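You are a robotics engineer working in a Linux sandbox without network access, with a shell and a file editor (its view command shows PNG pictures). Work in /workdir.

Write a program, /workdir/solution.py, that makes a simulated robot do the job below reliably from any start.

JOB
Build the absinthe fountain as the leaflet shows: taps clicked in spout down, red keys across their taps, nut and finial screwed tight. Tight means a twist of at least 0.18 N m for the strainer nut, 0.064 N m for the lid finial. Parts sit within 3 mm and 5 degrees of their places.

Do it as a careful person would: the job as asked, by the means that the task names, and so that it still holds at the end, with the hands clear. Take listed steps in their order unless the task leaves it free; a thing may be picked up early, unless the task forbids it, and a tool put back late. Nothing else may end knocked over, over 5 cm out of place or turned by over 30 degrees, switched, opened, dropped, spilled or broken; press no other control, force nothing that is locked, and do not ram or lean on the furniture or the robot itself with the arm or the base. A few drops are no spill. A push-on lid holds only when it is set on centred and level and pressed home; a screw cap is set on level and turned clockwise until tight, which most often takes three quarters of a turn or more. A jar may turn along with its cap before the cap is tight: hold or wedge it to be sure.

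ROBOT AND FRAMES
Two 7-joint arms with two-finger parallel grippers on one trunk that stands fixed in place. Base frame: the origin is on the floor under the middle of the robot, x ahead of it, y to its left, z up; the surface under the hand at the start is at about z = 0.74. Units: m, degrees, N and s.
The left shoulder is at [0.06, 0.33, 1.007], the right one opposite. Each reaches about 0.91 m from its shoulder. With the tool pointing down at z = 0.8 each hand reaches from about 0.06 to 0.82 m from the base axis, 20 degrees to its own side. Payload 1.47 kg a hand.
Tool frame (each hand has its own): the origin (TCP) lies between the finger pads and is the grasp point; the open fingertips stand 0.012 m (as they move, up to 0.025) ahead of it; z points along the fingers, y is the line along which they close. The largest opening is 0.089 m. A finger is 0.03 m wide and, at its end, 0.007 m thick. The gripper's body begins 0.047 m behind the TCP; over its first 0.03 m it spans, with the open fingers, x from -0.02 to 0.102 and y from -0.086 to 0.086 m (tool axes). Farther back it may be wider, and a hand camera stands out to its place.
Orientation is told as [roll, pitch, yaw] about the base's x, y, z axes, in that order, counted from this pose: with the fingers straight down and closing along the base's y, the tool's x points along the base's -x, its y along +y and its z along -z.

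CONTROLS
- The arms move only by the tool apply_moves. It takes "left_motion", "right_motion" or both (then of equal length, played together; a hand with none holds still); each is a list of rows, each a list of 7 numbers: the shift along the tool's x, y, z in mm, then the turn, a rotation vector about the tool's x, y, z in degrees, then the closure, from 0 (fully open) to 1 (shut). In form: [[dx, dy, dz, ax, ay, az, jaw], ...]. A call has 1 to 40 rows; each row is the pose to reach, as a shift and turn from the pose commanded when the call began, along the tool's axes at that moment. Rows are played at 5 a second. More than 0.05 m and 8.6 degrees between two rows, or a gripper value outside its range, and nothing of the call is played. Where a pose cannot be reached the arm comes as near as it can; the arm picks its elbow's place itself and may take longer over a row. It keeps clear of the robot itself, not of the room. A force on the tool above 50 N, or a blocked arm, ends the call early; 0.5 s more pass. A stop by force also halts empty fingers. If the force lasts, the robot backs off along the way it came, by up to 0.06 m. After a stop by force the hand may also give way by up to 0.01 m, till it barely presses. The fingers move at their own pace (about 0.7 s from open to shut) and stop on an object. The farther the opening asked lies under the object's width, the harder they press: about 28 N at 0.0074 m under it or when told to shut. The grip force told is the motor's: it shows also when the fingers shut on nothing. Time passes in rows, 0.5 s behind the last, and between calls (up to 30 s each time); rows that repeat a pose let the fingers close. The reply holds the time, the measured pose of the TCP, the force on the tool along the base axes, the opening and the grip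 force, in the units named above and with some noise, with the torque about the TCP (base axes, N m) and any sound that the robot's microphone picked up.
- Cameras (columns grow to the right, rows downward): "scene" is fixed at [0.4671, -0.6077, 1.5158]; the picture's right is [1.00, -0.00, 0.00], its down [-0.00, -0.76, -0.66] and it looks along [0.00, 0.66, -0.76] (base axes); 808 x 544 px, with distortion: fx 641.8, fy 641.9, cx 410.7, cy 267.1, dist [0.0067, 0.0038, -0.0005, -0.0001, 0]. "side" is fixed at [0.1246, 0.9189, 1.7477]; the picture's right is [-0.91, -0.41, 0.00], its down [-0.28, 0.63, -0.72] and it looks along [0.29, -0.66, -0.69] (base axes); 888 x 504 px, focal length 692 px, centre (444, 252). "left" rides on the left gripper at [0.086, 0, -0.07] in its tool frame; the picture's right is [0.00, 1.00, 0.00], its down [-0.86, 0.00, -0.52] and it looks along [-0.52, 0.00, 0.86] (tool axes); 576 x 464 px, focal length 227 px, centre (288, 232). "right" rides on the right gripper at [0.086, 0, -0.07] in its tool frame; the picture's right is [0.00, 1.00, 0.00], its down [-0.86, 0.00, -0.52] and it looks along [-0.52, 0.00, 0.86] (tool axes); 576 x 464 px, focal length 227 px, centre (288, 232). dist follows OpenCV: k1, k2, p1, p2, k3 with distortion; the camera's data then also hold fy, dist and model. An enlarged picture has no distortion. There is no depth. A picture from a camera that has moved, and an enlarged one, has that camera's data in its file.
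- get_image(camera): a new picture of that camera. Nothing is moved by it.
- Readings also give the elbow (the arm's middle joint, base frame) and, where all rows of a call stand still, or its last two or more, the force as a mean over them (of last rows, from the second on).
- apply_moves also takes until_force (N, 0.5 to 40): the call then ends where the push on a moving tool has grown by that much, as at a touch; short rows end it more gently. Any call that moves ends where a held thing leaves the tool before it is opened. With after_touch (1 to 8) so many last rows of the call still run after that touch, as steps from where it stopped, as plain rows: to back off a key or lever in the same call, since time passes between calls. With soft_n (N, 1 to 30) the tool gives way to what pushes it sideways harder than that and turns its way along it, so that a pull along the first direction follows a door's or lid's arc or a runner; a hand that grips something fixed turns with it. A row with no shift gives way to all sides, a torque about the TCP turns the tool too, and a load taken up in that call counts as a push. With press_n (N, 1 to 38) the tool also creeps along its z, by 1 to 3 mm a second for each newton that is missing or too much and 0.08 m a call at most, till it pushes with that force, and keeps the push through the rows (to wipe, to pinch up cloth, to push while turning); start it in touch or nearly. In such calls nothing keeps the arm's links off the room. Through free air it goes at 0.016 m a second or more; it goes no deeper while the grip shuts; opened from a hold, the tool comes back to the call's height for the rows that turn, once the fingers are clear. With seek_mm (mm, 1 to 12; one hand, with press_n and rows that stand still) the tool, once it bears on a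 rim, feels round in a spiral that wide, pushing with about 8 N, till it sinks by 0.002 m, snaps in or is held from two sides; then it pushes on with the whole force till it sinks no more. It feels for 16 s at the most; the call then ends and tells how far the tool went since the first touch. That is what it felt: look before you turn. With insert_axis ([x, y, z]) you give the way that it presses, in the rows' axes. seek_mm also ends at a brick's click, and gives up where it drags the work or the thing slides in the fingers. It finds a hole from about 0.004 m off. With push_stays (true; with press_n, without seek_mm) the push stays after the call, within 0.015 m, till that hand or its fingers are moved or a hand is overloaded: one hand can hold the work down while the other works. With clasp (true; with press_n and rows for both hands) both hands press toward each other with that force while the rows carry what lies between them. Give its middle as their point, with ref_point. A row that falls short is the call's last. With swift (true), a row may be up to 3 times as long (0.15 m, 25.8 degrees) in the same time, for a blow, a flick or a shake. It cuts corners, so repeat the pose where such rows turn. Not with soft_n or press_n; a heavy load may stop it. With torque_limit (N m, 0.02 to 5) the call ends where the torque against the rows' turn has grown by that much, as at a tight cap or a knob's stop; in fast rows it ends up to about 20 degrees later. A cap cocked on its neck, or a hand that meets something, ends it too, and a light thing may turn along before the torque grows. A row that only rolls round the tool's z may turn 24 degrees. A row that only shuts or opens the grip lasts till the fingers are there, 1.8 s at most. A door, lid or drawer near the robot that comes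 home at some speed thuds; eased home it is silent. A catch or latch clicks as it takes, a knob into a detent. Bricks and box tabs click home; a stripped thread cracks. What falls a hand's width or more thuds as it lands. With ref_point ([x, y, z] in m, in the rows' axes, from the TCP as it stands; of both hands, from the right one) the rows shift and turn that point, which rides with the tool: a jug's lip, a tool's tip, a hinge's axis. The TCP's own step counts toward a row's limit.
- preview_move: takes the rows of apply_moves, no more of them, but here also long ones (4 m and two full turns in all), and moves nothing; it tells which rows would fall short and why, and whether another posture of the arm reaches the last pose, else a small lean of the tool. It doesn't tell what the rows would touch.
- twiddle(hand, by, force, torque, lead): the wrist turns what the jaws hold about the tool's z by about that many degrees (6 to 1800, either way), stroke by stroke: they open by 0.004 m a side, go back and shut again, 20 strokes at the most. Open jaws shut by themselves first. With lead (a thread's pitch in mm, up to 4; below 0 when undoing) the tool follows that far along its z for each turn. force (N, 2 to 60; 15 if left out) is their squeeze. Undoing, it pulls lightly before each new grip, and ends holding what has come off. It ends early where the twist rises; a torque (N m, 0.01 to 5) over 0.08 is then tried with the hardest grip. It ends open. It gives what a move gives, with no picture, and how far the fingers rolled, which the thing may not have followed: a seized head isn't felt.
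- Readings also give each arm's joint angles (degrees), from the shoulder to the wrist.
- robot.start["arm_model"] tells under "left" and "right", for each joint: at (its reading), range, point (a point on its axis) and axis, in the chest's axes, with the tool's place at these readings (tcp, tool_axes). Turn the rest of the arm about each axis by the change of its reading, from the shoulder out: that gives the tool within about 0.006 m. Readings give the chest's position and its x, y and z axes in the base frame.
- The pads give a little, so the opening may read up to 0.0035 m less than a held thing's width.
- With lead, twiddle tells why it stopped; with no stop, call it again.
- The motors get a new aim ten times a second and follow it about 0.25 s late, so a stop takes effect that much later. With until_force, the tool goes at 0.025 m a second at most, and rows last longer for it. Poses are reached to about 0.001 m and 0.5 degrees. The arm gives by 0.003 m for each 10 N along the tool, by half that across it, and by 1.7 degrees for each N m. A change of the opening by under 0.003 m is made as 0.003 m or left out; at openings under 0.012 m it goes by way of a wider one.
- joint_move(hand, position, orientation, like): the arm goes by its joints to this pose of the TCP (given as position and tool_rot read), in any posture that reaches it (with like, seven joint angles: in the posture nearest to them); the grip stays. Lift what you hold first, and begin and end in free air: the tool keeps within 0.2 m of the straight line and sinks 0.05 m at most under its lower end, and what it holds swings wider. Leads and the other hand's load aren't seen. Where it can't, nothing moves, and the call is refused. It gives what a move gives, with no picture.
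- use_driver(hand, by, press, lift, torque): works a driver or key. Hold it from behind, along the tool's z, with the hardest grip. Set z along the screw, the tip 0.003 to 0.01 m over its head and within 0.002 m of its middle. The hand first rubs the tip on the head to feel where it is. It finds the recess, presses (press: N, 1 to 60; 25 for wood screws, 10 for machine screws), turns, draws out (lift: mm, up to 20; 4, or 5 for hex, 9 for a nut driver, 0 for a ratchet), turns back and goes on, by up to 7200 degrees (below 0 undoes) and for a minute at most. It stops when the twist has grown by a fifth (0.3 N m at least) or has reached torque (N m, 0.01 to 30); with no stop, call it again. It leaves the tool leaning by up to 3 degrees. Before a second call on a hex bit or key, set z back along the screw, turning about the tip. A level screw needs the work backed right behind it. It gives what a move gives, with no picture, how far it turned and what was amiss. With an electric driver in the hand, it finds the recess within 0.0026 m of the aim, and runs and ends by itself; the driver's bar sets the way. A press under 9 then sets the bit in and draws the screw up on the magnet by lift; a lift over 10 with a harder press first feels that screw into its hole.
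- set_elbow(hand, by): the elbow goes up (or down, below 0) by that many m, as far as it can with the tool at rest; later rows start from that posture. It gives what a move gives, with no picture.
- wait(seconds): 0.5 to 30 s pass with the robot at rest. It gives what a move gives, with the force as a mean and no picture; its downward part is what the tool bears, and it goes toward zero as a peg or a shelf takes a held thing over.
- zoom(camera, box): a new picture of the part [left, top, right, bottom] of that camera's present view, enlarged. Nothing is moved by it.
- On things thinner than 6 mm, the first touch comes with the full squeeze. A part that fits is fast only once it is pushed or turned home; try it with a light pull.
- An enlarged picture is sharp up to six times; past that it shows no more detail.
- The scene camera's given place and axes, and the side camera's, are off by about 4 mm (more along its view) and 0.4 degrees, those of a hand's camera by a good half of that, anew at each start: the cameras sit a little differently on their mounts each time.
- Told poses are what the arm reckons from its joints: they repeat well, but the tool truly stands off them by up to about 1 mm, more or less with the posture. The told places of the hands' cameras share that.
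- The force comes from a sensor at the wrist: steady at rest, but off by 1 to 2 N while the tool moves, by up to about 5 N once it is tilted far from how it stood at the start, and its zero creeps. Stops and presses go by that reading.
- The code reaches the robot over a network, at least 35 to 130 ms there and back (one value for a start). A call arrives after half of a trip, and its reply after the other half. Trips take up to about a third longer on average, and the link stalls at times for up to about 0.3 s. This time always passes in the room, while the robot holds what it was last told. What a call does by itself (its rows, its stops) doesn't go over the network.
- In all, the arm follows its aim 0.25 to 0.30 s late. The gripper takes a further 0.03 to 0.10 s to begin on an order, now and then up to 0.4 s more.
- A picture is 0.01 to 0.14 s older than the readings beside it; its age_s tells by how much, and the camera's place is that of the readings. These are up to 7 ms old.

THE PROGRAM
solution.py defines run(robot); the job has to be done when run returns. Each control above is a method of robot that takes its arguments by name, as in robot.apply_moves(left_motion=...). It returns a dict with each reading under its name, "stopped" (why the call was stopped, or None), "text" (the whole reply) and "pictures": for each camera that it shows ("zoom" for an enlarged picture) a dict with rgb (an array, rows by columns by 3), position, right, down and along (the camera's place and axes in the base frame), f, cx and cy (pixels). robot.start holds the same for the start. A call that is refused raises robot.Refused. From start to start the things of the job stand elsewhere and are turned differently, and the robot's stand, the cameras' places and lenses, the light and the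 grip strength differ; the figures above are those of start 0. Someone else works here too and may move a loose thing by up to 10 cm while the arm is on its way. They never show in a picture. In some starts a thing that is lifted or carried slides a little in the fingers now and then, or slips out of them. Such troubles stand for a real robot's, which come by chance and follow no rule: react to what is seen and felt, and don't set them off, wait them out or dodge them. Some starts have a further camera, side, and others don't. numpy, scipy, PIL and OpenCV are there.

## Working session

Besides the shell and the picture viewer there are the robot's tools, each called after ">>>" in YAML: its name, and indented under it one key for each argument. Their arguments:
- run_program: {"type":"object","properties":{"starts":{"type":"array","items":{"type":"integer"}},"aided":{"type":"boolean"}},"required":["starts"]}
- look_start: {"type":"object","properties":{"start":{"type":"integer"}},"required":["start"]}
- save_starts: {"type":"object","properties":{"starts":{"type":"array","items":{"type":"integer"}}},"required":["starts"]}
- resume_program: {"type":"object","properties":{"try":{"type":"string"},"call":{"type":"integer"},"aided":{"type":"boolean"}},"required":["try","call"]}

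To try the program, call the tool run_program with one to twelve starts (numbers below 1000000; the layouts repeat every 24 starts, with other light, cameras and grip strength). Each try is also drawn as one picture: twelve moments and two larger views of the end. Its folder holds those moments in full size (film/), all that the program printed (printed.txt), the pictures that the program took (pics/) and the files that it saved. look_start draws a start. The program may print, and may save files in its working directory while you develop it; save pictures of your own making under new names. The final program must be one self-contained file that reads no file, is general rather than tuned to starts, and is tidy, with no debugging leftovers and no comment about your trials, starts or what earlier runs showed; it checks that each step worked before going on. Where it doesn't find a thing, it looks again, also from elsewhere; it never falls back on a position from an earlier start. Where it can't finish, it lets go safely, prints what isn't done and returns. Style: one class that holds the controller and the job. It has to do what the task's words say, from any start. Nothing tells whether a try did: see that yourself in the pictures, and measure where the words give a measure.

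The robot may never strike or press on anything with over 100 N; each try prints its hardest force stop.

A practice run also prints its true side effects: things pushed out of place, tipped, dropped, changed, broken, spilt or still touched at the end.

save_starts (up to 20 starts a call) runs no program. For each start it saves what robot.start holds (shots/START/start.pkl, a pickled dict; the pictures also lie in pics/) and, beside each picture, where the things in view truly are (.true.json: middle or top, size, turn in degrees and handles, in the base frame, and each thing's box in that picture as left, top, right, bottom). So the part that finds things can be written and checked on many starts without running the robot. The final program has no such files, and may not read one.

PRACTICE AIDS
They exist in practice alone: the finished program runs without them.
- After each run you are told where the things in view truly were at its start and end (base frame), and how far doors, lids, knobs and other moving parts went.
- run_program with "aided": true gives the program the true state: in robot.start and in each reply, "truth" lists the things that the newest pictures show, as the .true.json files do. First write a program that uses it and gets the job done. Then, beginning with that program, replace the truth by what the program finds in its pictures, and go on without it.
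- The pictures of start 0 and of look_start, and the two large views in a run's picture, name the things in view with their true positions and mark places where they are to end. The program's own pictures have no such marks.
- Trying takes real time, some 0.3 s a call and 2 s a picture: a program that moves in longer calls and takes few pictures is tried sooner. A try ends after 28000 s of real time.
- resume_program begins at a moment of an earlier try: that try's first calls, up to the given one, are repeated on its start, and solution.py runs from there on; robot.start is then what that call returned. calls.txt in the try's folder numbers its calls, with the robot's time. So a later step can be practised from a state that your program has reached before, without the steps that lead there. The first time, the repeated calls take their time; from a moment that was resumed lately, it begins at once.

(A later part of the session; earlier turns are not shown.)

```bash
cd /workdir; ls; wc -l src/*; ls runs | tail -15; cat dev/build.py
```

```text
__pycache__
bak
dev
pics
runs
shots
solution.py
src
start0
tmp
   252 src/a_geometry.py
   132 src/b_robot.py
   161 src/c_parts.py
   161 src/d_vision.py
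   217 src/d_wide.py
   238 src/e_planning.py
   220 src/f_builder.py
   237 src/g_looking.py
   300 src/h_handling.py
   208 src/i_seating.py
   225 src/j_job.py
  2351 total
061_start18
061_start19
062_start19
064_start18
065_start18
066_start18
067_start18
068_start18
069_start20
069_start21
069_start22
069_start23
069_start38
069_start43
070_start23
"""build.py [final] [until=kind] [state=runs/.../sNNNN_kind.pkl] [main=dev/file.py]"""
import sys,glob,zlib,base64
o=dict(a.split('=') if '=' in a else (a,1) for a in sys.argv[1:])
s=''.join(open(f).read() for f in sorted(glob.glob('/workdir/src/*.py')))
if 'final' not in o:
    s+=open('/workdir/dev/wrap.py').read()
    if 'until' in o: s+=f"UNTIL={o['until']!r}\n"
    if 'doubt' in o: s+=f"STOP_DOUBT={o['doubt']}\n"
    if 'state' in o: s+=f"STATE={base64.b64encode(zlib.compress(open(glob.glob(o['state'])[0],'rb').read())).decode()!r}\n"
    if 'main' in o: s+=open(o['main']).read()
compile(s,'solution.py','exec'); open('/workdir/solution.py','w').write(s); print(len(s),'bytes',s.count('\n'),'lines')
```

```bash
cd /workdir; cat src/j_job.py
```

```text
    # ------------------------------------------------------------ screwing

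    def hub_drift(self):
        """How far the hub has turned since it was set in the middle of its play; infinite if that is more than the play allows."""
        drift = np.inf if self.square is None else wrap(heading(self.foot.pose[:3, 0]) - self.square)
        return drift if abs(drift) < HUB_PLAY / 2 + 1 else np.inf

    def feel_play(self, stance, slack):
        """Pushes a spout to both ends of the hub's play. Gives the angle at which the hand stands then, and that of the middle."""
        hand, centre, at, ends = stance.hand, self.foot.pose[:3, 3], 0.0, []
        zero = self.mean_twist(hand, self.foot)
        for sense in (-1, 1):
            while sense * at < 18 and any(sense * (zero - feel(hand, self.foot)) < 0.16 for feel in (self.twist, self.mean_twist)):
                at += sense
                if self.play({hand: [about(centre, at) @ stance.tool] * 3}):
                    raise Setback(f"the {hand} hand was stopped at the spout")
            ends.append(wrap(heading(self.tool(hand)[:3, 3] - centre) - heading(stance.tool[:3, 3] - centre)))
        if ends[1] - ends[0] - slack < HUB_PLAY - 2.5:
            raise Setback("the hub doesn't turn freely")
        return at, ends[1] - slack / 2 - HUB_PLAY / 2

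    def at_spout(self):
        """A stance with open pads round a spout from which the hand can swing about the stem."""
        found, swings = [], about(self.foot.pose[:3, 3], np.array([-18, 18]))
        for tap in self.all("tap"):
            chosen = [grip for grip in grips("tap", [tap.pose], self.supports()) if grip.width < 10 and grip.tool[0, 2] > 0.6]
            found += self.options("tap", chosen, tap.pose @ shift(-5), swings, tap).values()
        if not found:
            raise Setback("no hand can get at a spout")
        return min(found, key=lambda stance: stance.cost + self.doubt * self.random.random())

    def square_hub(self):
        """The hub has play on the stem. Brings it to the middle of that."""
        centre, stance = self.foot.pose[:3, 3], self.at_spout()
        self.approach(stance)
        self.reach_round(stance.hand, stance.tool, stance.grip)
        slack = spout_slack(stance.grip)
        at, midway = self.feel_play(stance, slack) if self.hub_drift() == np.inf else (0.0, -self.hub_drift())
        for goal in (midway + np.sign(midway - at) * slack / 2, midway):
            self.play({stance.hand: swung(stance.tool, centre, at, goal, 1)})
            at = goal
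        self.release(stance.hand)
        self.relocate(self.foot, about(centre, at) @ self.foot.pose)
        self.read_foot()
        self.square = heading(self.foot.pose[:3, 0])
        self.report("the hub is in the middle of its play")

    def plan_turning(self, thing):
        """The stance that gives long strokes on a screwed part, with the hand as upright as can be."""
        place, found = place_of(thing.seat), []
        chosen = [above_base(grip) for grip in grips(thing.kind, [place], self.supports())]
        for hand in HANDS:
            world = self.world(hand, thing)
            for stance in stances(hand, chosen, place @ ROUND, [shift(z=10)], world).values():
                stance.arc = arc(hand, stance.joints[0], place[:3, 3], gripper(opening_for(stance.grip)), world)
                stance.cost += 400 / (stance.arc.first - stance.arc.last + 1) + angle(stance.tool[:3, 2], -Z) / 30
                stance.cost += self.doubt * self.random.random()
                stance.joints = np.vstack([stance.joints, stance.arc.postures[::2]])
                found.append(stance)
        best = easiest(found)
        if not best or best.arc.first - best.arc.last < 30:
            raise Setback(f"no hand has room to turn the {thing.kind}")
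        return best

    def bear_down(self, hand, push):
        """Lowers the aim of a hand that grips something fixed till it pushes straight down so hard. Gives the shift."""
        aim, tool, free, along = self.aim[hand], self.tool(hand), self.force(hand), self.aim[hand][:3, 2]
        for _ in range(5):
            missing = free + push * Z - self.force(hand)
            if np.linalg.norm(missing) < 1 + push / 10:
                break
            self.play({hand: [pose(-MM * (0.18 * missing + 0.35 * along * (along @ missing))) @ self.aim[hand]] * 3})
            if (tool - self.tool(hand))[2, 3] > 2 * MM:
                raise Setback(f"the {hand} hand slides down what it grips")
        return self.aim[hand] @ np.linalg.inv(aim)

    def turn_tight(self, stance, thing):
        """Turns a gripped part clockwise, stroke by stroke, till it is tight.

        The nut's stroke that draws it home goes through in one. The finial's strokes bear down, which keeps the lid from turning along.
        """
        hand, swing, thread = stance.hand, stance.arc, THREADS[thing.kind]
        tool, span, at, down = self.aim[hand], swing.first - swing.last, 0.0, np.eye(4)
        lead = max(span - thread.rush - thread.pull - 3, 25)
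        met, idle, twists = False, [], []

        def jaws(opening):
            """Opens or shuts the jaws; the axis of the strokes gives way to the force that the grip brings."""
            before = self.force(hand)
            self.set_jaws(hand, opening)
            return pose(0.15 * MM * (before - self.force(hand)) * (1 if opening else -1))

        def ease():
            if thread.push:
                self.play({hand: [about(thing.pose[:3, 3], at) @ tool] * 2})

        for _ in range(int(720 * thread.turns / span) + 12):
            ahead = 360 * thread.turns - thing.turned
            home = met or (thread.rush and -15 < ahead < lead + 5)
            if home:
                by = min(span, thread.pull if met else ahead + thread.rush)
            else:
                by = min(span, ahead - lead) if thread.rush and ahead > 0 else span
            near = met or ahead - by < 45
            if not (met and at - by >= swing.last):
                ease()
                change = jaws(opening_for(stance.grip))
                idle.append((1, at / 100, self.twist(hand, thing)))
                self.play({hand: swung(tool, thing.pose[:3, 3], at, swing.first, 22)}, swift=True)
                idle.append((1, swing.first / 100, self.twist(hand, thing)))
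                change, at = jaws(0) @ change, swing.first
                tool, thing.pose = change @ tool, change @ thing.pose
                self.check_grip(hand)
                down = self.bear_down(hand, thread.push if near else thread.push / 3)
            lower = shift(z=-thread.pitch * np.clip(ahead, 0, by) / 360)
            tool, thing.pose = lower @ tool, lower @ thing.pose
            options = {"swift": True} if home else {"torque_limit": 1.2 * thread.tight if near else 0.22}
            stopped = self.play({hand: [down @ row for row in swung(tool, thing.pose[:3, 3], at, at - by, 22 if home else 8.4)]}, **options)
            reached = heading(self.aim[hand][:3, :3] @ tool[0, :3])
            zero = np.linalg.lstsq(np.array(idle)[:, :2], np.array(idle)[:, 2], rcond=0.05)[0] @ (1, reached / 100)
            twist = self.twist(hand, thing) - zero
            thing.turned, at, twists = thing.turned + at - reached, reached, twists + [twist] if home else []
            if home and (twist > 1.1 * thread.tight + 0.04 or (len(twists) > 3 and np.mean(twists[-4:]) > thread.tight + 0.025)):
                self.report(f"the {thing.kind} is tight at {twist:.2f} N m")
                ease()
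                return
            met = twist > 0.15 or (ahead - by < 45 and (stopped or twist > 0.3 * thread.tight + 0.025))
        raise Setback(f"the {thing.kind} doesn't get tight")

    def tighten(self, thing):
        """Screws a part home that sits on its stud."""
        stance = self.plan_turning(thing)
        planned = place_of(thing.seat)[:3, 3]
        self.approach(stance)
        self.inspect(thing, stance)
        self.park(OTHER[stance.hand])
        self.close_on(stance.hand, pose(thing.pose[:3, 3] - planned) @ stance.tool, stance.grip)
        self.turn_tight(stance, thing)
        self.release(stance.hand)
        all_turns = thing.turned > 360 * THREADS[thing.kind].turns - 60
        if not self.approve(thing, stance, strict=False, proud=(1.4 if all_turns else 0.5) + self.doubt / 3):
            raise Setback(f"the {thing.kind} is tight before it is home")
        if not self.undone():
            for key in self.all("key"):
                key.done = False
        self.read_foot()

    # ------------------------------------------------------------ the job

    def undone(self):
        """The kinds of which a part is still to be fitted, in the leaflet's order."""
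        return [kind for kind in LEAFLET if sum(thing.done for thing in self.all(kind)) < COUNT.get(kind, 1)]

    def free_hands(self, keep=None):
        """Lets go of what is fixed, and sets down what is carried unless it is of the kind to keep and safely held."""
        for hand in HANDS:
            if not self.held[hand]:
                self.release(hand)
        for hand, hold in list(self.held.items()):
            if hold and (hold.thing.kind != keep or self.shaky(hand)):
                self.make_way()
                if self.doubt > 2 or not self.set_down(hold.thing):
                    self.lower(hand)

    def hub_is_due(self, kind):
        """Whether the hub is to be squared now: before the keys go in, and again before the nut clamps it if it has drifted."""
        if kind == "key":
            return self.square is None and len(self.loose("key")) == COUNT["key"]
        return kind == "nut" and not self.loose("nut") and abs(self.hub_drift()) > 3.8

    def step(self, kind):
        """Does the next thing that this kind needs; after setbacks, the parts that are left take turns."""
        free = not any(self.held.values())
        left = [thing for thing in self.all(kind) if free and thing.built and not thing.done] + self.loose(kind)[:1]
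        thing = left[int(2 * self.doubt) % len(left)] if left else None
        if free and not self.surveyed:
            self.survey()
            self.read_foot()
            self.surveyed = True
        elif free and self.hub_is_due(kind) and self.doubt < 1.5:
            self.make_way()
            self.square_hub()
        elif thing and thing.built:
            self.make_way()
            (self.tighten if kind in THREADS else self.reseat)(thing)
        else:
            if free and len(self.fountain()) <= 3 and self.doubt < 1.5:
                self.make_room()
            self.put_on(kind)

    def build(self):
        """Works through the leaflet. After a setback it looks afresh and tries otherwise, till its patience with a part is spent."""
        setbacks = Counter()
        while self.undone():
            kind = self.undone()[0]
            part = kind, sum(thing.done for thing in self.things), sum(thing.built for thing in self.all("key"))
            if setbacks[part] >= 7:
                break
            self.doubt = 0.5 * setbacks[part]
            try:
                self.free_hands(keep=kind if setbacks[part] % 3 else None)
                self.step(kind)
            except MISHAPS as setback:
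                self.report(setback)
                setbacks[part] += 1
                self.surveyed = False

    def stand_clear(self):
        """Frees and parks the hands, and tells how the job stands."""
        for doubt, action in ((0, self.free_hands), (3, self.free_hands), (3, self.make_way)):
            self.doubt = doubt
            try:
                action()
            except MISHAPS as setback:
                self.report(setback)
        self.report("not done: " + ", ".join(self.undone()) if self.undone() else "the fountain is built")


def run(robot):
    builder = FountainBuilder(robot)
    try:
        builder.build()
    finally:
        builder.stand_clear()
```

```bash
cd /workdir; cat src/h_handling.py
```

```text
    # ------------------------------------------------------------ choosing how to get a thing to its seat

    def supports(self):
        """The things close over which the pads may have to reach: the holders, the fitted hub, and the seal if a key lies on it."""
        keys = skin_of(*self.loose("key"))
        laden = [seal for seal in self.loose("seal") if (distance(solids_of(seal), keys) < 2 * MM).any()]
        return skin_of(*laden, *[thing for thing in self.things if "holder" in thing.kind or (thing.done and thing.kind == "hub")])

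    def options(self, kind, chosen, place, way, without=None, extra=()):
        """The stances of both hands for these grips on a thing at this place."""
        return {key: stance for hand in HANDS
                for key, stance in stances(hand, chosen, place @ SYMMETRY[kind], way, self.world(hand, without, extra=extra)).items()}

    def holder(self, thing):
        return next((hand for hand, hold in self.held.items() if hold and hold.thing is thing), None)

    def picks(self, thing, places=(), extra=()):
        """The stances to pick a thing up with grips that also suit these places; for a held thing, the grip that it has.

        Where there is no other way, the pads come wide and askew, and turn the thing as they close.
        """
        hand = self.holder(thing)
        if hand:
            grip = Record(**{**vars(self.grips[hand]), "tool": np.linalg.inv(self.held[hand].offset)})
            return {(hand, id(grip)): Record(hand=hand, grip=grip, cost=0.0)}
        for awkward, askew in ((False, 0), (True, 0), (False, 35), (False, -35)):
            chosen = grips(thing.kind, [thing.pose, *places], self.supports(), awkward)
            if askew:
                chosen = [Record(**{**vars(grip), "spare": 44}) for grip in chosen]
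            place = about(middle(thing), askew) @ thing.pose
            found = self.options(thing.kind, chosen, place, LIFT, extra=extra)
            for stance in found.values():
                stance.turned, stance.askew = np.linalg.inv(thing.pose) @ place @ SYMMETRY[thing.kind][stance.index], askew
            if found:
                break
        return found

    def seatings(self, thing, chosen, seat):
        return self.options(thing.kind, chosen, place_of(seat), leads(seat), thing)

    def backed_seatings(self, thing, seats, chosen=None):
        """The stances at these seats, with these grips or any that the thing's shape allows, that leave room for any backing."""
        chosen = [choice.grips[0] for choice in grip_choices(thing.kind)] if chosen is None else chosen
        return [put for seat in seats for put in self.seatings(thing, chosen, seat).values()
                if self.with_backing(Record(thing=thing, seat=seat, put=put, cost=0))]

    def choose(self, things, seats):
        """Shares the things out to the seats and gives the plan for the hardest pair; None if none can go straight there.

        A thing that can't go straight to any seat is left the easiest one.
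        """
        picks = [self.picks(thing) for thing in things]
        chosen = grips_of(stance for found in picks for stance in found.values())
        puts = [self.seatings(things[0], chosen, seat) for seat in seats]
        plans = {(i, j): pairs(picks[i], puts[j]) for i in range(len(things)) for j in range(len(seats))}
        hopeless = 50.0
        costs = np.full((len(things), len(seats)), hopeless)
        for (i, j), found in plans.items():
            for plan in found:
                plan.thing, plan.seat = things[i], seats[j]
                plan.cost += self.doubt * self.random.random()
                costs[i, j] = min(costs[i, j], plan.cost)

        @lru_cache(None)
        def best(pair):
            return cheapest([plan.cost for plan in plans[pair]], lambda k: self.with_backing(plans[pair][k]))

        while True:
            stuck = (costs >= hopeless).all(1, keepdims=True)
            shared = sorted(zip(*linear_sum_assignment(costs + 2 * stuck * costs.min(0))), key=lambda pair: -costs[pair])
            failed = next((pair for pair in shared if costs[pair] < hopeless and not best(pair)), None)
            if not failed:
                return next(filter(None, map(best, shared)), None)
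            costs[failed] = hopeless

    def stem_grips(self, width):
        return [grip for grip in grips("foot", [self.foot.pose], self.supports()) if grip.width == width]

    def with_backing(self, plan):
        """The plan with, for a tap, a stance in which the other hand holds the stem against the push."""
        if plan.thing.kind != "tap":
            return plan
        hand = OTHER[plan.put.hand]
        askew = np.array([0, -15, 15, 180, 165, 195])
        places = pose(self.foot.pose[:3, 3], rot(2, heading(outward(plan.seat)) + 90 + askew))
        pusher = arm_skin(plan.put.hand, plan.put.joints[0], 20)
        plan.backing = easiest(stances(hand, self.stem_grips(STUD), places, [], self.world(hand, extra=[pusher])).values())
        if not plan.backing:
            return None
        plan.backing.place = places[plan.backing.index]
        plan.cost += plan.backing.cost
        return plan

    def free_spots(self, thing, count):
        """Places on the table with the most room round them, within easy reach and well off the fountain."""
        grid = cells(((self.area[0, 0] + 0.06, 0.76), (max(self.area[1, 0] + 0.06, -0.42), 0.4)), 10 * MM, TABLE).reshape(-1, 3)
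        others = np.vstack([self.clutter, skin_of(*[other for other in self.things if other is not thing])])
        space = cKDTree(others[:, :2]).query(grid[:, :2])[0] - np.ptp(SKINS[thing.kind]) / 2
        worth = np.minimum(space, 0.05) - 0.1 * np.linalg.norm(grid[:, :2] - (0.52, 0), axis=1)
        worth += np.minimum(np.linalg.norm(grid - self.foot.pose[:3, 3], axis=1) - 0.21, 0)
        worth[space < 12 * MM] = -np.inf
        spots = []
        while len(spots) < count and worth.max() > -np.inf:
            spots.append(grid[worth.argmax()])
            worth[np.linalg.norm(grid - spots[-1], axis=1) < 0.08] = -np.inf
        return spots

    def stopover(self, thing, seats, rest):
        """A plan to put the thing down in this rest, such that it can be picked up for one of the seats, if any are given."""
        kind, lying = thing.kind, resting(thing.kind, rest)
        level = pose(Z * TABLE) @ lying
        picks = self.picks(thing, [level])
        if not picks:
            return None
        puts = {(put.hand, id(put.grip)): put for put in self.backed_seatings(thing, seats, grips(kind, [level], self.supports()))}
        if seats and not puts:
            return None
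        yaws = [0] if rest[0] is UPRIGHT and len(SYMMETRY[kind]) > 4 else np.arange(0, 360, 30)
        plans = []
        for spot, yaw in product(self.free_spots(thing, 4), self.random.permutation(yaws)):
            place = pose(spot, rot(2, yaw)) @ lying
            onward = [plan.cost for plan in pairs(self.options(kind, grips_of(puts.values()), place, LIFT, thing), puts)] if seats else [0]
            for plan in pairs(picks, self.options(kind, grips_of(picks.values()), place, [shift(z=30)], thing)) if onward else ():
                plan.cost += min(onward) + self.doubt * self.random.random()
                plan.thing, plan.place = thing, place
                plans.append(plan)
            if len({id(plan.place) for plan in plans}) >= 3:
                break
        return min(plans, key=lambda plan: plan.cost, default=None)

    def relay(self, thing, seats):
        """A plan to pass the thing from a hand that can pick it up to the other, with a grip that suits one of the seats."""
        puts = self.backed_seatings(thing, seats)
        symmetry = SYMMETRY[thing.kind][::1 + 5 * (len(SYMMETRY[thing.kind]) > 4)]
        choices = [Record(pick=pick, put=put, turned=turned, tool=turned @ put.grip.tool)
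                   for pick, put, turned in product(self.picks(thing).values(), puts, symmetry) if pick.hand != put.hand]
        bounds = [c.pick.cost + c.pick.grip.cost + c.put.cost + c.put.grip.cost + 3 * (1 + c.pick.grip.tool[:3, 2] @ c.tool[:3, 2])
                  for c in choices]
        worlds = {hand: self.world(hand, thing) for hand in HANDS}
        places = pose(self.random.uniform((0.4, -0.12, TABLE + 0.14), (0.52, 0.12, TABLE + 0.22), (300, 3)),
                      Rotation.from_quat(self.random.normal(size=(300, 4))).as_matrix())
        found = []
        for i in np.argsort(bounds)[:600]:
            plan = choices[i]
            giver, taker = (plan.pick.hand, plan.pick.grip.tool, plan.pick.grip), (plan.put.hand, plan.tool, plan.put.grip)
            plan.cost = bounds[i] + crowding(between_hands(giver[1:], taker[1:]) - MM)
            plan.thing, plan.meeting = thing, plan.cost < np.inf and meet(giver, taker, places, worlds)
            if plan.meeting:
                found.append(plan)
            if len(found) >= 8:
                break
        return min(found, key=lambda plan: plan.cost + plan.meeting.cost, default=None)

    # ------------------------------------------------------------ handling

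    def grasp(self, hand, thing, grip, turned):
        """Closes a hand on a thing, which it regards as turned so."""
        self.close_on(hand, thing.pose @ turned @ grip.tool, grip)
        self.held[hand] = Record(thing=thing, offset=np.linalg.inv(grip.tool))

    def twirl(self, hand, thing, degrees):
        """Turns a thing on the table that is caught askew between the pads, as far as there is room."""
        centre = apply(self.tool(hand), (0, 0, 0.015))
        swing = arc(hand, self.joints(hand), centre, gripper(self.opening(hand))[12:], self.world(hand, thing))
        self.play({hand: swung(self.aim[hand], centre, 0, np.clip(degrees, swing.last, swing.first), 5)}, until_force=6)

    def take(self, plan):
        """Picks a thing up from the table, unless it is held. Tells whether it has it; a close look may call for another plan."""
        thing, hand = plan.thing, plan.pick.hand
        if self.held[hand]:
            return True
        self.approach(plan.pick)
        if not self.confirm(hand, thing):
            return False
        try:
            self.grasp(hand, thing, plan.pick.grip, plan.pick.turned)
        except Setback:
            if plan.pick.askew and not self.jaws[hand]:
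                self.twirl(hand, thing, plan.pick.askew)
            raise
        if self.move(hand, LIFT[0] @ self.aim[hand], step=6 * MM):
            raise Setback(f"the {thing.kind} doesn't lift freely")
        return True

    def put_down(self, plan):
        """Sets the held thing down on the table."""
        hand, thing = plan.put.hand, plan.thing
        self.travel(hand, plan.put.joints[-1])
        self.read_hold(hand, self.look_round(plan.put, [(thing, skin_of(thing))], skin_of(thing), 1))
        goal = plan.place @ SYMMETRY[thing.kind][plan.put.index] @ np.linalg.inv(self.held[hand].offset)
        self.move(hand, pose(Z * 8 * MM) @ goal, step=4 * MM, until_force=5)
        self.move(hand, pose(Z * -4 * MM) @ goal, step=MM, until_force=3)
        self.release(hand)
        thing.pose = plan.place

    def set_down(self, thing, seats=()):
        """Moves a thing to a free spot, upright if it can be, and fit to go on to one of the seats. Tells whether there is a way."""
        rests = sorted((rest for rest in RESTS[thing.kind] if not rest[1]), key=lambda rest: rest[0] is not UPRIGHT)
        plan = next(filter(None, (self.stopover(thing, seats, rest) for rest in rests)), None)
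        if plan and self.take(plan):
            self.put_down(plan)
        return bool(plan)

    def lower(self, hand):
        """As a last resort, lowers what a hand holds onto a free spot, leaning as it is, and lets go."""
        thing = self.held[hand].thing
        for spot in self.free_spots(thing, 4):
            tools = about(spot, np.arange(0, 360, 30)) @ pose(spot + 0.16 * Z - middle(thing)) @ self.tool(hand)
            strain, joints = follow(hand, np.stack([tools, shift(z=-150) @ tools], 1))
            if strain.min() < np.inf and self.find_way(hand, joints[strain.argmin(), 0]):
                self.move(hand, shift(z=-170) @ self.aim[hand], step=3 * MM, until_force=3)
                self.release(hand)
                self.surveyed = False
                return
        raise Setback(f"there is no place to set the {thing.kind} down")

    def hand_over(self, thing, seats):
        """Picks a thing up and passes it to the other hand. Tells whether there is a way."""
        plan = self.relay(thing, seats)
        if plan and self.take(plan):
            give, accept = plan.meeting.give, plan.meeting.accept
            self.travel(give.hand, give.joints[0])
            self.approach(accept)
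            self.read_hold(give.hand, [self.picture(hand, skin_of(thing)) for hand in HANDS])
            self.grasp(accept.hand, thing, accept.grip, plan.turned)
            self.release(give.hand)
        return bool(plan)

    def make_way(self):
        """Parks the hands that hold nothing."""
        for hand in HANDS:
            if not self.held[hand]:
                self.park(hand)

    def fetch(self, kind):
        """Gets a thing of this kind into a hand, with a grip that suits a free seat, and gives the plan."""
        seats = seats_for(kind, self.fountain())
        for _ in range(6):
            self.make_way()
            things = list(filter(self.holder, self.loose(kind))) or self.loose(kind)
            if not things:
                raise Setback(f"no {kind} was found")
            plan = self.choose(things, seats)
            if plan:
                if self.take(plan):
                    return plan
            elif not self.backed_seatings(things[0], seats):
                raise Setback(f"no hand can get at the {kind}'s seat")
            elif not (any(self.set_down(thing, seats) or self.hand_over(thing, seats) for thing in things) or any(map(self.set_down, things))):
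                raise Setback(f"no hand can get the {kind} to its seat")
        raise Setback(f"the {kind} won't lie so that it can be fitted")

    def hemmed_in(self, thing, ghosts):
        """Whether a loose thing would be in the way of these things to come, or hard to get at beside them."""
        if np.linalg.norm((thing.pose - ghosts[0].pose)[:3, 3]) > 0.22:
            return False
        if distance(solids_of(ghosts[0]), skin_of(thing)).min() < 6 * MM:
            return True
        pick = easiest(self.picks(thing, extra=[skin_of(*ghosts)]).values())
        return not pick or pick.cost + pick.grip.cost > 6

    def too_far(self):
        """Whether the bare foot stands beyond easy reach or, once the hub is on, no tap can get to the far socket."""
        x, seats, taps = self.foot.pose[0, 3], seats_for("tap", self.fountain()), self.loose("tap")
        if seats and taps:
            return x > 0.635 and not self.choose(taps, [max(seats, key=lambda seat: outward(seat)[0])])
        return x > 0.7 and len(self.fountain()) == 1

    def draw_nearer(self, way):
        """Slides the foot over the table by its stem. Tells whether it came."""
        self.make_way()
        start, passed = self.foot.pose[:3, 3], [skin_of(*[thing for thing in self.things if not thing.built]) - way]
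        chosen = self.stem_grips(SLEEVE if len(self.fountain()) > 1 else STEM)
        stance = easiest(self.options("foot", chosen, self.foot.pose, [], extra=passed).values())
        if not stance or room_for(moved(pose(way), solids_of(self.foot)), self.world("left", *self.fountain())) < 3 * MM:
            return False
        hand = stance.hand
        self.approach(stance)
        self.close_on(hand, stance.tool, stance.grip)
        self.play({hand: between(stance.tool, pose(way + Z * MM) @ stance.tool, 3 * MM, 5)})
        self.relax(hand)
        self.relocate(self.foot, pose((self.tool(hand) - stance.tool)[:3, 3] * (1, 1, 0)) @ self.foot.pose)
        self.release(hand)
        self.read_foot()
        return (self.foot.pose[:3, 3] - start) @ way > way @ way / 2

    def make_room(self):
        """Moves aside the parts that the fountain would hem in, and draws the foot nearer while its far side is out of reach."""
        self.make_way()
        way = -X * 38 * MM * self.too_far()
        ghosts = [make_thing(thing.kind, pose(way) @ thing.pose) for thing in self.fountain()]
        for kind in LEAFLET:
            ghosts += [make_thing(kind, place_of(seat)) for seat in seats_for(kind, ghosts)]
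            for thing in self.loose(kind):
                self.make_way()
                if self.hemmed_in(thing, ghosts):
                    self.set_down(thing)
        if way.any() and self.draw_nearer(way):
            self.make_room()
```

```bash
cd /workdir; cat src/c_parts.py; ls runs/069_start23 | head -50
```

```text
# ---------------------------------------------------------------- the things on the table (mm, upright, origin at the bottom)

def elbow_pipe():
    """The tap's spout: out of the valve, round a bend and down."""
    knots = np.array([(-9, 0), (-18, 0), (-22.2, -0.8), (-25.7, -3.2), (-28, -6.7), (-28.9, -10.8), (-30.1, -18.9)], float)
    pieces = join(*[moved(shift(a[0], 0, a[1]) @ turn(1, heading((b - a)[::-1])), rod("steel", 3, 0, np.linalg.norm(b - a)))
                    for a, b in zip(knots, knots[1:])])
    pieces["joins"] = 0
    pieces["joins"][-1, 1] = SHARP
    return pieces


SHAPES = {
    "foot": join(lathe("steel", (66.5, 0), (67, 6), (39.5, 21), (19, 34), (19, 40)), rod("steel", 9, 40, 139),
                 box("steel", (-6, 6), (-6, 6), (139, 158)), rod("steel", 3.7, 158, 192.3)),
    "sleeve": join(rod("green", 15.8, 0, 100), *[ring(r, z) for r in (9.5, 10.7) for z in (0, 100)]),
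    "hub": join(box("brass", (-26.7, 26.7), (-26.7, 26.7), (0.3, 25.7)), rod("brass", 22, 25.7, 29.8), ring(5, 29.8),
                box("", (-6.6, 6.6), (-6.6, 6.6), (0.1, 0.1)),
                *[moved(turn(2, a), box("", (26.9, 26.9), (-5.6, 5.6), (8.4, 17.6))) for a in (0, 90, 180, 270)]),
    "tap": join(rod("steel", 9.5, -9, 11), ring(5.7, 11), rod("steel", 4.3, -18.7, -9), elbow_pipe(),
                moved(turn(1, 90), join(rod("steel", 4.5, 8, 39), rod("steel", 9, 39, 43))),
                box("steel", (43, 56), (-4.7, 4.7), (-4, 4))),
    "key": join(lathe("brass", (2.8, 0), (3.9, 2.5), (3.9, 15)), rod("brass", 7.4, 15, 18),
                box("red", (-11.3, 11.3), (-2.8, 2.8), (18, 31.6))),
    "seal": join(rod("black", 21, 0, 8), ring(4.7, 8), ring(4.7, 0)),
    "bowl": join(lathe("glass", (27.3, 0), (40.2, 9), (48, 17.2), (51.3, 25), (52, 31), (52, 85)), ring(49, 85)),
    "nut": join(rod("brass", 11, 0, 52), rod("brass", 12.8, 52, 68), ring(4.9, 0)),
    "lid": join(lathe("steel", (48, 0), (48, 6), (54, 6), (54, 9), (40, 18), (24, 23.2), (11, 26), (11, 39)),
                rod("steel", 2.7, 39, 50.5)),
    "finial": join(lathe("brass", (11.5, 0), (11.5, 18), (9.7, 23), (6.5, 28), (3.8, 31), (0.7, 33)), ring(4.3, 0)),
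    "tap holder": box("black", (-30, 30), (-105, 105), (0, 16)),
    "key holder": box("black", (-20, 20), (-105, 105), (0, 16)),
}

# A key's wing is rounded: a box with these corners, and a rim of this width all round.
WING_CORE, WING_RIM = np.array(list(product((-9.7, 9.7), (-0.6, 0.6), (19.9, 30.1)))) * MM, 2.4 * MM

SKINS = {kind: surface(solids, (2 if kind in ("tap", "key") else 3) * MM) for kind, solids in SHAPES.items()}

# How each kind may stand or lie, the usual way first: its turn from upright, and its height (mm) in a holder or on the seal.
UPRIGHT = np.eye(4)
RESTS = {
    "foot": [(UPRIGHT, 0)],
    "bowl": [(UPRIGHT, 0)],
    "lid": [(UPRIGHT, 0)],
    "sleeve": [(UPRIGHT, 0), (turn(1, 90), 0)],
    "hub": [(UPRIGHT, 0), (turn(1, 90), 0)],
    "nut": [(turn(1, 88), 0), (UPRIGHT, 0), (turn(1, 180), 0)],
    "key": [(UPRIGHT, 0), (UPRIGHT, 6), (turn(0, 104), 0), (turn(0, 104), 8)],
    "finial": [(turn(1, 100), 0), (UPRIGHT, 0)],
    "tap holder": [(UPRIGHT, 0)],
    "key holder": [(UPRIGHT, 0)],
    "seal": [(UPRIGHT, 0)],
    "tap": [(turn(0, 90), 0), (turn(0, -90), 0)],
}
COUNT = {"tap": 4, "key": 4}
TAP_SLOTS = shift(-17.5, np.array([-78, -26, 26, 78]), 25)

# The moves that leave a kind looking and fitting the same.
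ROUND = turn(2, np.arange(0, 360, 15))
SYMMETRY = {
    "sleeve": np.concatenate([ROUND, shift(z=100) @ turn(0, 180) @ ROUND]),
    "seal": np.concatenate([ROUND, shift(z=8) @ turn(0, 180) @ ROUND]),
    "hub": ROUND[::6], "key": ROUND[::12], "tap": ROUND[:1],
    "foot": ROUND, "bowl": ROUND, "nut": ROUND, "lid": ROUND, "finial": ROUND,
}

# The widths (mm) of the stud at the foot's top, of its bare stem, and of the sleeve round that.
STUD, STEM, SLEEVE = 7.4, 18, 31.6
# Where the pads may close on each kind: a frame whose y is the closing line, the width there,
# and how far past that point the fingertips should reach (mm).
PINCHES = {
    "foot": [(shift(z=184), STUD, 12), (shift(z=62), STEM, 15), (shift(z=62), SLEEVE, 15)],
    "sleeve": [(shift(z=82), SLEEVE, 17)],
    "hub": [(shift(z=14), 54, 12)],
    "tap": [(shift(-25, 0, -3) @ turn(2, a), 6, 9) for a in (0, 180)]
    + [(shift(10, 0, -3.85) @ turn(0, 90) @ turn(2, a), 29.7, 8) for a in (0, 180)],
    "key": [(shift(z=26), 5.6, 6), (shift(z=25) @ turn(2, 90), 22.6, 8)],
    "seal": [(shift(z=6.5), 42, 5)],
    "bowl": [(shift(0, 49.3, 76) @ turn(2, a), 5.5, 15) for a in (0, 180)],
    "nut": [(shift(z=60), 25.6, 12), (shift(z=20), 22, 10)],
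    "lid": [(shift(z=33), 22, 6)],
    "finial": [(shift(z=11), 23, 9)],
}
# Less sure pinches, for a thing that can't be reached otherwise.
AWKWARD_PINCHES = {
    "hub": [(shift(z=14) @ turn(2, 45), 75, 12)],
    "key": [(shift(z=z) @ turn(2, sense * a), width, 8) for z, a, width in ((19, 22, 14.8), (25, 60, 22.4)) for sense in (-1, 1)],
    "nut": [(shift(z=34) @ turn(0, a), 68, 10) for a in (-90, 90)],
    "finial": [(shift(z=16.5) @ turn(1, -10) @ turn(0, a), 33.5, 9) for a in (-90, 90)],
}


def resting(kind, rest):
    """The pose of a kind that rests with its middle over the origin."""
    turned, height = rest
    points = apply(turned, SKINS[kind])
    low, high = points.min(0), points.max(0)
    return pose((-(low[0] + high[0]) / 2, -(low[1] + high[1]) / 2, height * MM - low[2])) @ turned


def make_thing(kind, at):
    """A thing is built once it is on the fountain, and done once it has been seen to sit there as it should."""
    return Record(kind=kind, pose=at, built=False, done=False, score=0.0, rivals=[], turned=0.0)


def solids_of(*things):
    return join(NOTHING, *[moved(thing.pose, SHAPES[thing.kind]) for thing in things])


def skin_of(*things):
    return np.vstack([np.zeros((0, 3))] + [apply(thing.pose, SKINS[thing.kind]) for thing in things])


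# ---------------------------------------------------------------- the leaflet

# The parts in their order: what each sits on and where, how far out it is lined up, and from how much higher it comes (mm).
LEAFLET = {
    "sleeve": ("foot", [shift(z=40)], 159, 25),
    "hub": ("foot", [shift(z=140)], 59, 25),
    "tap": ("hub", turn(2, [0, 90, 180, 270]) @ shift(70.5, 0, 13) @ turn(2, 180), 18, 35),
    "key": ("tap", [shift(z=-4) @ turn(2, 90)], 20, 25),
    "seal": ("foot", [shift(z=170)], 29, 25),
    "bowl": ("foot", [shift(z=178)], 21, 25),
    "nut": ("foot", [shift(z=183)], 16, 75),
    "lid": ("bowl", [shift(z=79)], 12, 25),
    "finial": ("lid", [shift(z=39)], 17, 25),
}
# How far a spout stands from the stem (mm), and how far the hub can turn on the stem's square (degrees).
SPOUT_REACH, HUB_PLAY = 100, 11
# For the screwed parts: the pitch (mm), the turns down to the seat, the twist that counts as tight (N m), how far past
# the seat the stroke that gets there may go on unchecked, how far each further pull goes (degrees), and how hard
# the hand bears down at the end (N).
THREADS = {"nut": Record(pitch=1.1, turns=6, tight=0.18, rush=42, pull=15, push=0),
           "finial": Record(pitch=1.0, turns=3, tight=0.064, rush=0, pull=8, push=15)}


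def seats_for(kind, built):
    """The free seats that the built things offer to a kind."""
    name, mates, hover, rise = LEAFLET[kind]
    seats = [Record(parent=parent, mate=mate, hover=hover, rise=rise, outward=-mate[:3, 0] if kind == "tap" else Z)
             for parent in built if parent.kind == name for mate in mates]
    return [seat for seat in seats
            if all(np.linalg.norm((thing.pose - place_of(seat))[:3, 3]) > 0.02 for thing in built if thing.kind == kind)]


def outward(seat):
    return seat.parent.pose[:3, :3] @ seat.outward


def place_of(seat, out=0.0):
    """The pose of a thing that is so many mm out from its seat."""
    return pose(outward(seat) * out * MM) @ seat.parent.pose @ seat.mate


def leads(seat):
    """Moves from a seat to places along the way to it."""
    out = outward(seat) * seat.hover * MM
    return [pose(out * t) for t in np.linspace(0, 1, int(seat.hover / 45) + 2)[1:]] + [pose(out + Z * seat.rise * MM)]
calls.txt
film
film.png
log.txt
m0044_01_foot.jpg
m0044_01_foot.pkl
m0044_02_foot.jpg
m0044_02_foot.pkl
m0044_03_foot.jpg
m0044_03_foot.pkl
m0044_04_foot.jpg
m0044_04_foot.pkl
m0044_05_foot.jpg
m0044_05_foot.pkl
m0044_06_foot.jpg
m0044_06_foot.pkl
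m0079_07_nut.jpg
m0079_07_nut.pkl
m0079_08_nut.jpg
m0079_08_nut.pkl
m0095_09_nut.jpg
m0095_09_nut.pkl
m0133_10_foot.jpg
m0133_10_foot.pkl
m0133_11_foot.jpg
m0133_11_foot.pkl
m0133_12_foot.jpg
m0133_12_foot.pkl
m0133_13_foot.jpg
m0133_13_foot.pkl
m0133_14_foot.jpg
m0133_14_foot.pkl
m0133_15_foot.jpg
m0133_15_foot.pkl
m0143_16_sleeve.jpg
m0143_16_sleeve.pkl
m0162_17_sleeve.jpg
m0162_17_sleeve.pkl
m0174_18_foot.jpg
m0174_18_foot.pkl
m0213_19_hub.jpg
m0213_19_hub.pkl
m0213_20_hub.jpg
m0213_20_hub.pkl
m0234_21_hub.jpg
m0234_21_hub.pkl
m0243_22_foot.jpg
m0243_22_foot.pkl
m0280_23_tap.jpg
m0280_23_tap.pkl
```

```bash
cd /workdir; cat tmp/jolt.py; echo ----; cat tmp/th.py; echo ----; cat dev/wrap.py | head -120; grep -h "tight at" runs/06*/printed.txt | head -40
```

```text
import re,sys,numpy as np
for r in sys.argv[1:]:
    L=open(f'/workdir/runs/{r}/log.txt').read().split('\n'); i0=[i for i,l in enumerate(L) if l.startswith('== step seal')][0]; print(r)
    kind=''; last={}
    for l in L[i0:]:
        m=re.match(r'== step (\w+)',l)
        if m: kind=m[1]
        if kind=='key': break
        if 'SETBACK' in l or 'STOPOVER' in l or 'RELAY' in l or 'turning' in l: print('  ',l[:100])
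        if l.startswith('#'):
            for h,F in re.findall(r' ([lr]) p=.*?F=(\[.*?\])',l):
                F=np.array(eval(F)); d=F-last.get(h,F); last[h]=F
                if ' apply ' in l and (np.hypot(*d[:2])>3.5 or 'heard' in l): print('    ',kind,l.split()[0],h,'dF',d.round(1),'w'+l.split(' w=')[-1][:60])
----
import re,glob,sys,numpy as np
for f in sorted(glob.glob('runs/05[2678]*/log.txt')+glob.glob('runs/06[1-9]*/log.txt')):
    L=open(f).read().split('\n'); kind=None; o=[]
    for i,l in enumerate(L):
        m=re.match(r'== take (\w+)',l)
        if m: kind=m[1]; 
        if "press_n" in l and "press_n" not in L[i-1] and l.startswith('#') and kind in('nut','finial'):
            j=[k for k in range(i-1,i-25,-1) if L[k].startswith('#') and ' apply ' in L[k]]
            a=[k for k in j if 'until_force' in L[k]]; n=0
            while j[n+1] in a or 'until_force' in L[j[n+2]] and j[n+2]>i-8 and not any(x.startswith('   m') for x in L[j[n+2]:j[n+1]]): n+=1
            P=lambda s,key='p':np.array(eval(re.search(key+r'=(\[.*?\])',s)[1]))
            pre,st=L[j[n+1]],L[j[0]]; pr=[x for x in L[i:i+4] if 'press_n' in x][0]
            o.append(f"{kind[:3]} n{n} d={np.round(P(st)-P(pre),1)} F={np.round(P(st,'F')-P(pre,'F'),1)} then F={np.round(P(pr,'F')-P(pre,'F'),1)}")
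    keys=[re.search(r', ([\d.]+) deg',l)[1] for l in L if re.match(r'== #.*the key (sits|is off)',l)]
    t=[i for i,l in enumerate(L) if 'the finial sits' in l]
    late=[re.search(r', ([\d.]+) deg',l)[1] for l in L[t[0]:] if re.match(r'== #.*the key (sits|is off)',l)][:6] if t else ''
    print(f[5:-8],' | '.join(o).replace('[ ','[').replace('  ',' '),' '.join(late))
----


# ================= development wrapper
import pickle, base64, time, zlib, traceback, re
LOG = open("log.txt", "w")
class Proxy:
    def __init__(s, robot, n=0):
        s._r, s.n, s.Refused = robot, n, robot.Refused
        s.start = robot.start
    def __getattr__(s, name):
        f = getattr(s._r, name)
        def call(**kw):
            s.n += 1
            try: L = f(**kw)
            except s.Refused as e:
                log(f"#{s.n} {name} REFUSED {e} {kw.get('hand')} {np.round(kw.get('position', 0), 3)} {np.round(kw.get('like', 0))} | {getattr(s, 'q', '')}"); raise
            s.q = [L.get(h + "_joint angles") for h in HANDS]
            if name not in ("zoom", "wait"):
                hs = [h for h in HANDS if h + "_motion" in kw or kw.get("hand") == h]
                t = " | ".join(f"{h[0]} p={np.round(np.array(L[h+'_position'])*1000,1).tolist()} r={L[h+'_tool_rot']} F={L[h+'_ft_force']} M={L[h+'_moment']} w={L[h+'_grip_width']*1000:.1f}" for h in hs)
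                rows = [kw[h + "_motion"] for h in hs if h + "_motion" in kw]
                ex = {k: v for k, v in kw.items() if k not in ("left_motion", "right_motion", "hand", "position", "orientation", "like")}
                log(f"#{s.n} {L['clock']} {name[:5]} {[(len(r), np.round(r[-1],1).tolist()) for r in rows] or ''} {ex or ''} {t} {(L['stopped'] or '')[:70]} {' '.join(re.findall('heard.*', L['text']))}".replace(", ", ","))
            return L
        return call
def log(t): LOG.write(t + "\n"); LOG.flush()
def overlay(view, bodies):
    im = (255 * (view.rgb / 255.) ** (1 / 1.3)).astype(np.uint8).copy()
    for k, b in enumerate(bodies):
        p, _ = edges(moved(b.pose, b.solids), view.eye, max(0.5 * MM, 5 * np.linalg.norm(b.pose[:3, 3] - view.eye) / view.f))
        p = p[((p - view.eye) @ view.camera[:3, 2] > 0.01)]
        p = p[~hidden(view.blockers, view.eye, p, 0.3 * MM)]
        for u, w in project(view, p) + 0.5:
            if 0 <= u < im.shape[1] - 1 and 0 <= w < im.shape[0] - 1: im[int(w):int(w) + 2, int(u):int(u) + 2] = [(0, 255, 0), (0, 200, 255), (255, 0, 255)][k % 3]
    return im
_make_view = make_view
def make_view(picture, camera, blockers):
    v = _make_view(picture, camera, blockers); v.rgb = picture["rgb"]; v.lens = {k: picture[k] for k in ("f", "cx", "cy")}; return v
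_route = route
def route(hand, start, goal, solids, world, random, spread):
    t = time.process_time(); w = _route(hand, start, goal, solids, world, random, spread)
    if w is None or spread:
        log(f"   route {hand} spread {spread} {w and len(w)} {time.process_time()-t:.0f}s")
        if w is None and spread == 0: pickle.dump((hand, start, goal, solids, world.data.astype(np.float32)), open(f"route{int(time.time()-T0)}.pkl", "wb"))
    return w
class Dev(FountainBuilder):
    k = 0
    def measure(self, views, things, bodies):
        before = [b.pose.copy() for b in bodies]
        import copy; b0 = copy.deepcopy(bodies)
        super().measure(views, things, bodies)
        self.k += 1; name = f"m{self.robot.n:04d}_{self.k % 100:02d}_{things[0].kind}"
        ims = [overlay(v, bodies) for v in views]; H = max(i.shape[0] for i in ims)
        cv2.imwrite(name + ".jpg", np.hstack([np.pad(i, ((0, H - i.shape[0]), (0, 0), (0, 0))) for i in ims])[..., ::-1])
        pickle.dump(([dict(rgb=cv2.imencode(".jpg", v.rgb, [1, 97])[1], lens=v.lens, camera=v.camera, blockers=v.blockers, hands=v.hands) for v in views], b0), open(name + ".pkl", "wb"))
        log(f"   {name} " + " ".join(f"q={b.quality:.2f}/{b.seen} d={np.round((apply(b.pose,b.pivot)-apply(p,b.pivot))/MM,1).tolist()} r={np.round(Rotation.from_matrix(b.pose[:3,:3]@p[:3,:3].T).as_rotvec(degrees=True),1).tolist()}" for b, p in zip(bodies, before)).replace(", ", ","))
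    def report(self, text):
        if isinstance(text, Exception) and not isinstance(text, Setback): log("SETBACK CRASH " + traceback.format_exc())
        super().report(text); log(f"== #{self.robot.n} {self.reading['clock']:.0f}s {'SETBACK ' * isinstance(text, Setback)}{text}")
    def twist(self, hand, thing):
        t = super().twist(hand, thing)
        if self.jaws[hand] == 0 and thing.kind != 'foot': log(f"   twist {t:.3f} from {thing.turned:.0f}")
        return t
    def inspect(self, thing, stance=None):
        r = super().inspect(thing, stance); d, a = difference(place_of(thing.seat) @ SYMMETRY[thing.kind][thing.index], thing.pose)
        log(f"   inspect {thing.kind} {np.round(d/MM,1)} {np.round(a,1)}"); return r
    def survey(self):
        super().survey(); log("   survey " + " ".join(f"{t.kind}({t.pose[0,3]*1000:.0f},{t.pose[1,3]*1000:.0f},{angle(t.pose[:3,2],Z):.0f};{t.score:.2f})" for t in self.things if not t.built or t.kind == "foot"))
    def plan_turning(self, thing):
        s = super().plan_turning(thing); log(f"== turning {s.hand} lean {angle(s.tool[:3,2],-Z):.0f} arc {s.arc.first}..{s.arc.last} cost {s.cost:.1f}"); return s
    def take(self, plan):
        f = lambda s: f"{s.hand} lean {angle(s.tool[:3,2],-Z):.0f} cost {s.cost:.1f}" if hasattr(s, "tool") else "held"
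        log(f"== take {plan.thing.kind} at {np.round(plan.thing.pose[:3,3],3)} w={plan.pick.grip.width} {f(plan.pick)} -> {f(plan.put)} {'STOPOVER' * hasattr(plan, 'place')}{'RELAY' * hasattr(plan, 'meeting')}")
        return super().take(plan)
    def step(self, kind):
        state = {k: v for k, v in self.__dict__.items() if k not in ("robot", "reading")}
        state["lenses"] = {h: dict(l, rgb=np.zeros(l["rgb"].shape[:2] + (0,))) for h, l in self.lenses.items()}
        pickle.dump((self.robot.n, state), open(f"s{self.robot.n:04d}_{kind}.pkl", "wb"))
        log(f"== step {kind} at call {self.robot.n} clock {self.reading['clock']} real {time.time()-T0:.0f} cpu {time.process_time():.0f}")
        if kind == UNTIL or (self.doubt >= STOP_DOUBT): raise KeyboardInterrupt
        super().step(kind)
UNTIL = None; STOP_DOUBT = 9; STATE = None; T0 = time.time()
def main(b): b.build(); b.stand_clear()
def run(robot):
    if STATE:
        n, state = pickle.loads(zlib.decompress(base64.b64decode(STATE)))
        b = Dev.__new__(Dev); b.__dict__.update(state); b.robot = Proxy(robot, n); b.reading = robot.start
    else: b = Dev(Proxy(robot))
    try: main(b)
    except KeyboardInterrupt: pass
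    except Exception: t = traceback.format_exc(); log(t); print(t[-150:])
    print(f"calls {b.robot.n} real {time.time()-T0:.0f} cpu {time.process_time():.0f}")
2360 s: the finial is tight at 0.12 N m
2064 s: the nut is tight at 0.25 N m
2461 s: the finial is tight at 0.08 N m
1988 s: the nut is tight at 0.30 N m
2545 s: the finial is tight at 0.13 N m
2083 s: the nut is tight at 0.37 N m
2431 s: the finial is tight at 0.11 N m
2099 s: the nut is tight at 0.40 N m
2452 s: the finial is tight at 0.11 N m
2098 s: the nut is tight at 0.31 N m
2435 s: the finial is tight at 0.13 N m
2054 s: the nut is tight at 0.35 N m
2510 s: the finial is tight at 0.12 N m
2386 s: the nut is tight at 0.26 N m
2753 s: the finial is tight at 0.14 N m
1673 s: the nut is tight at 0.24 N m
2106 s: the finial is tight at 0.12 N m
1811 s: the nut is tight at 0.33 N m
2189 s: the finial is tight at 0.16 N m
2225 s: the nut is tight at 0.36 N m
2632 s: the finial is tight at 0.12 N m
```

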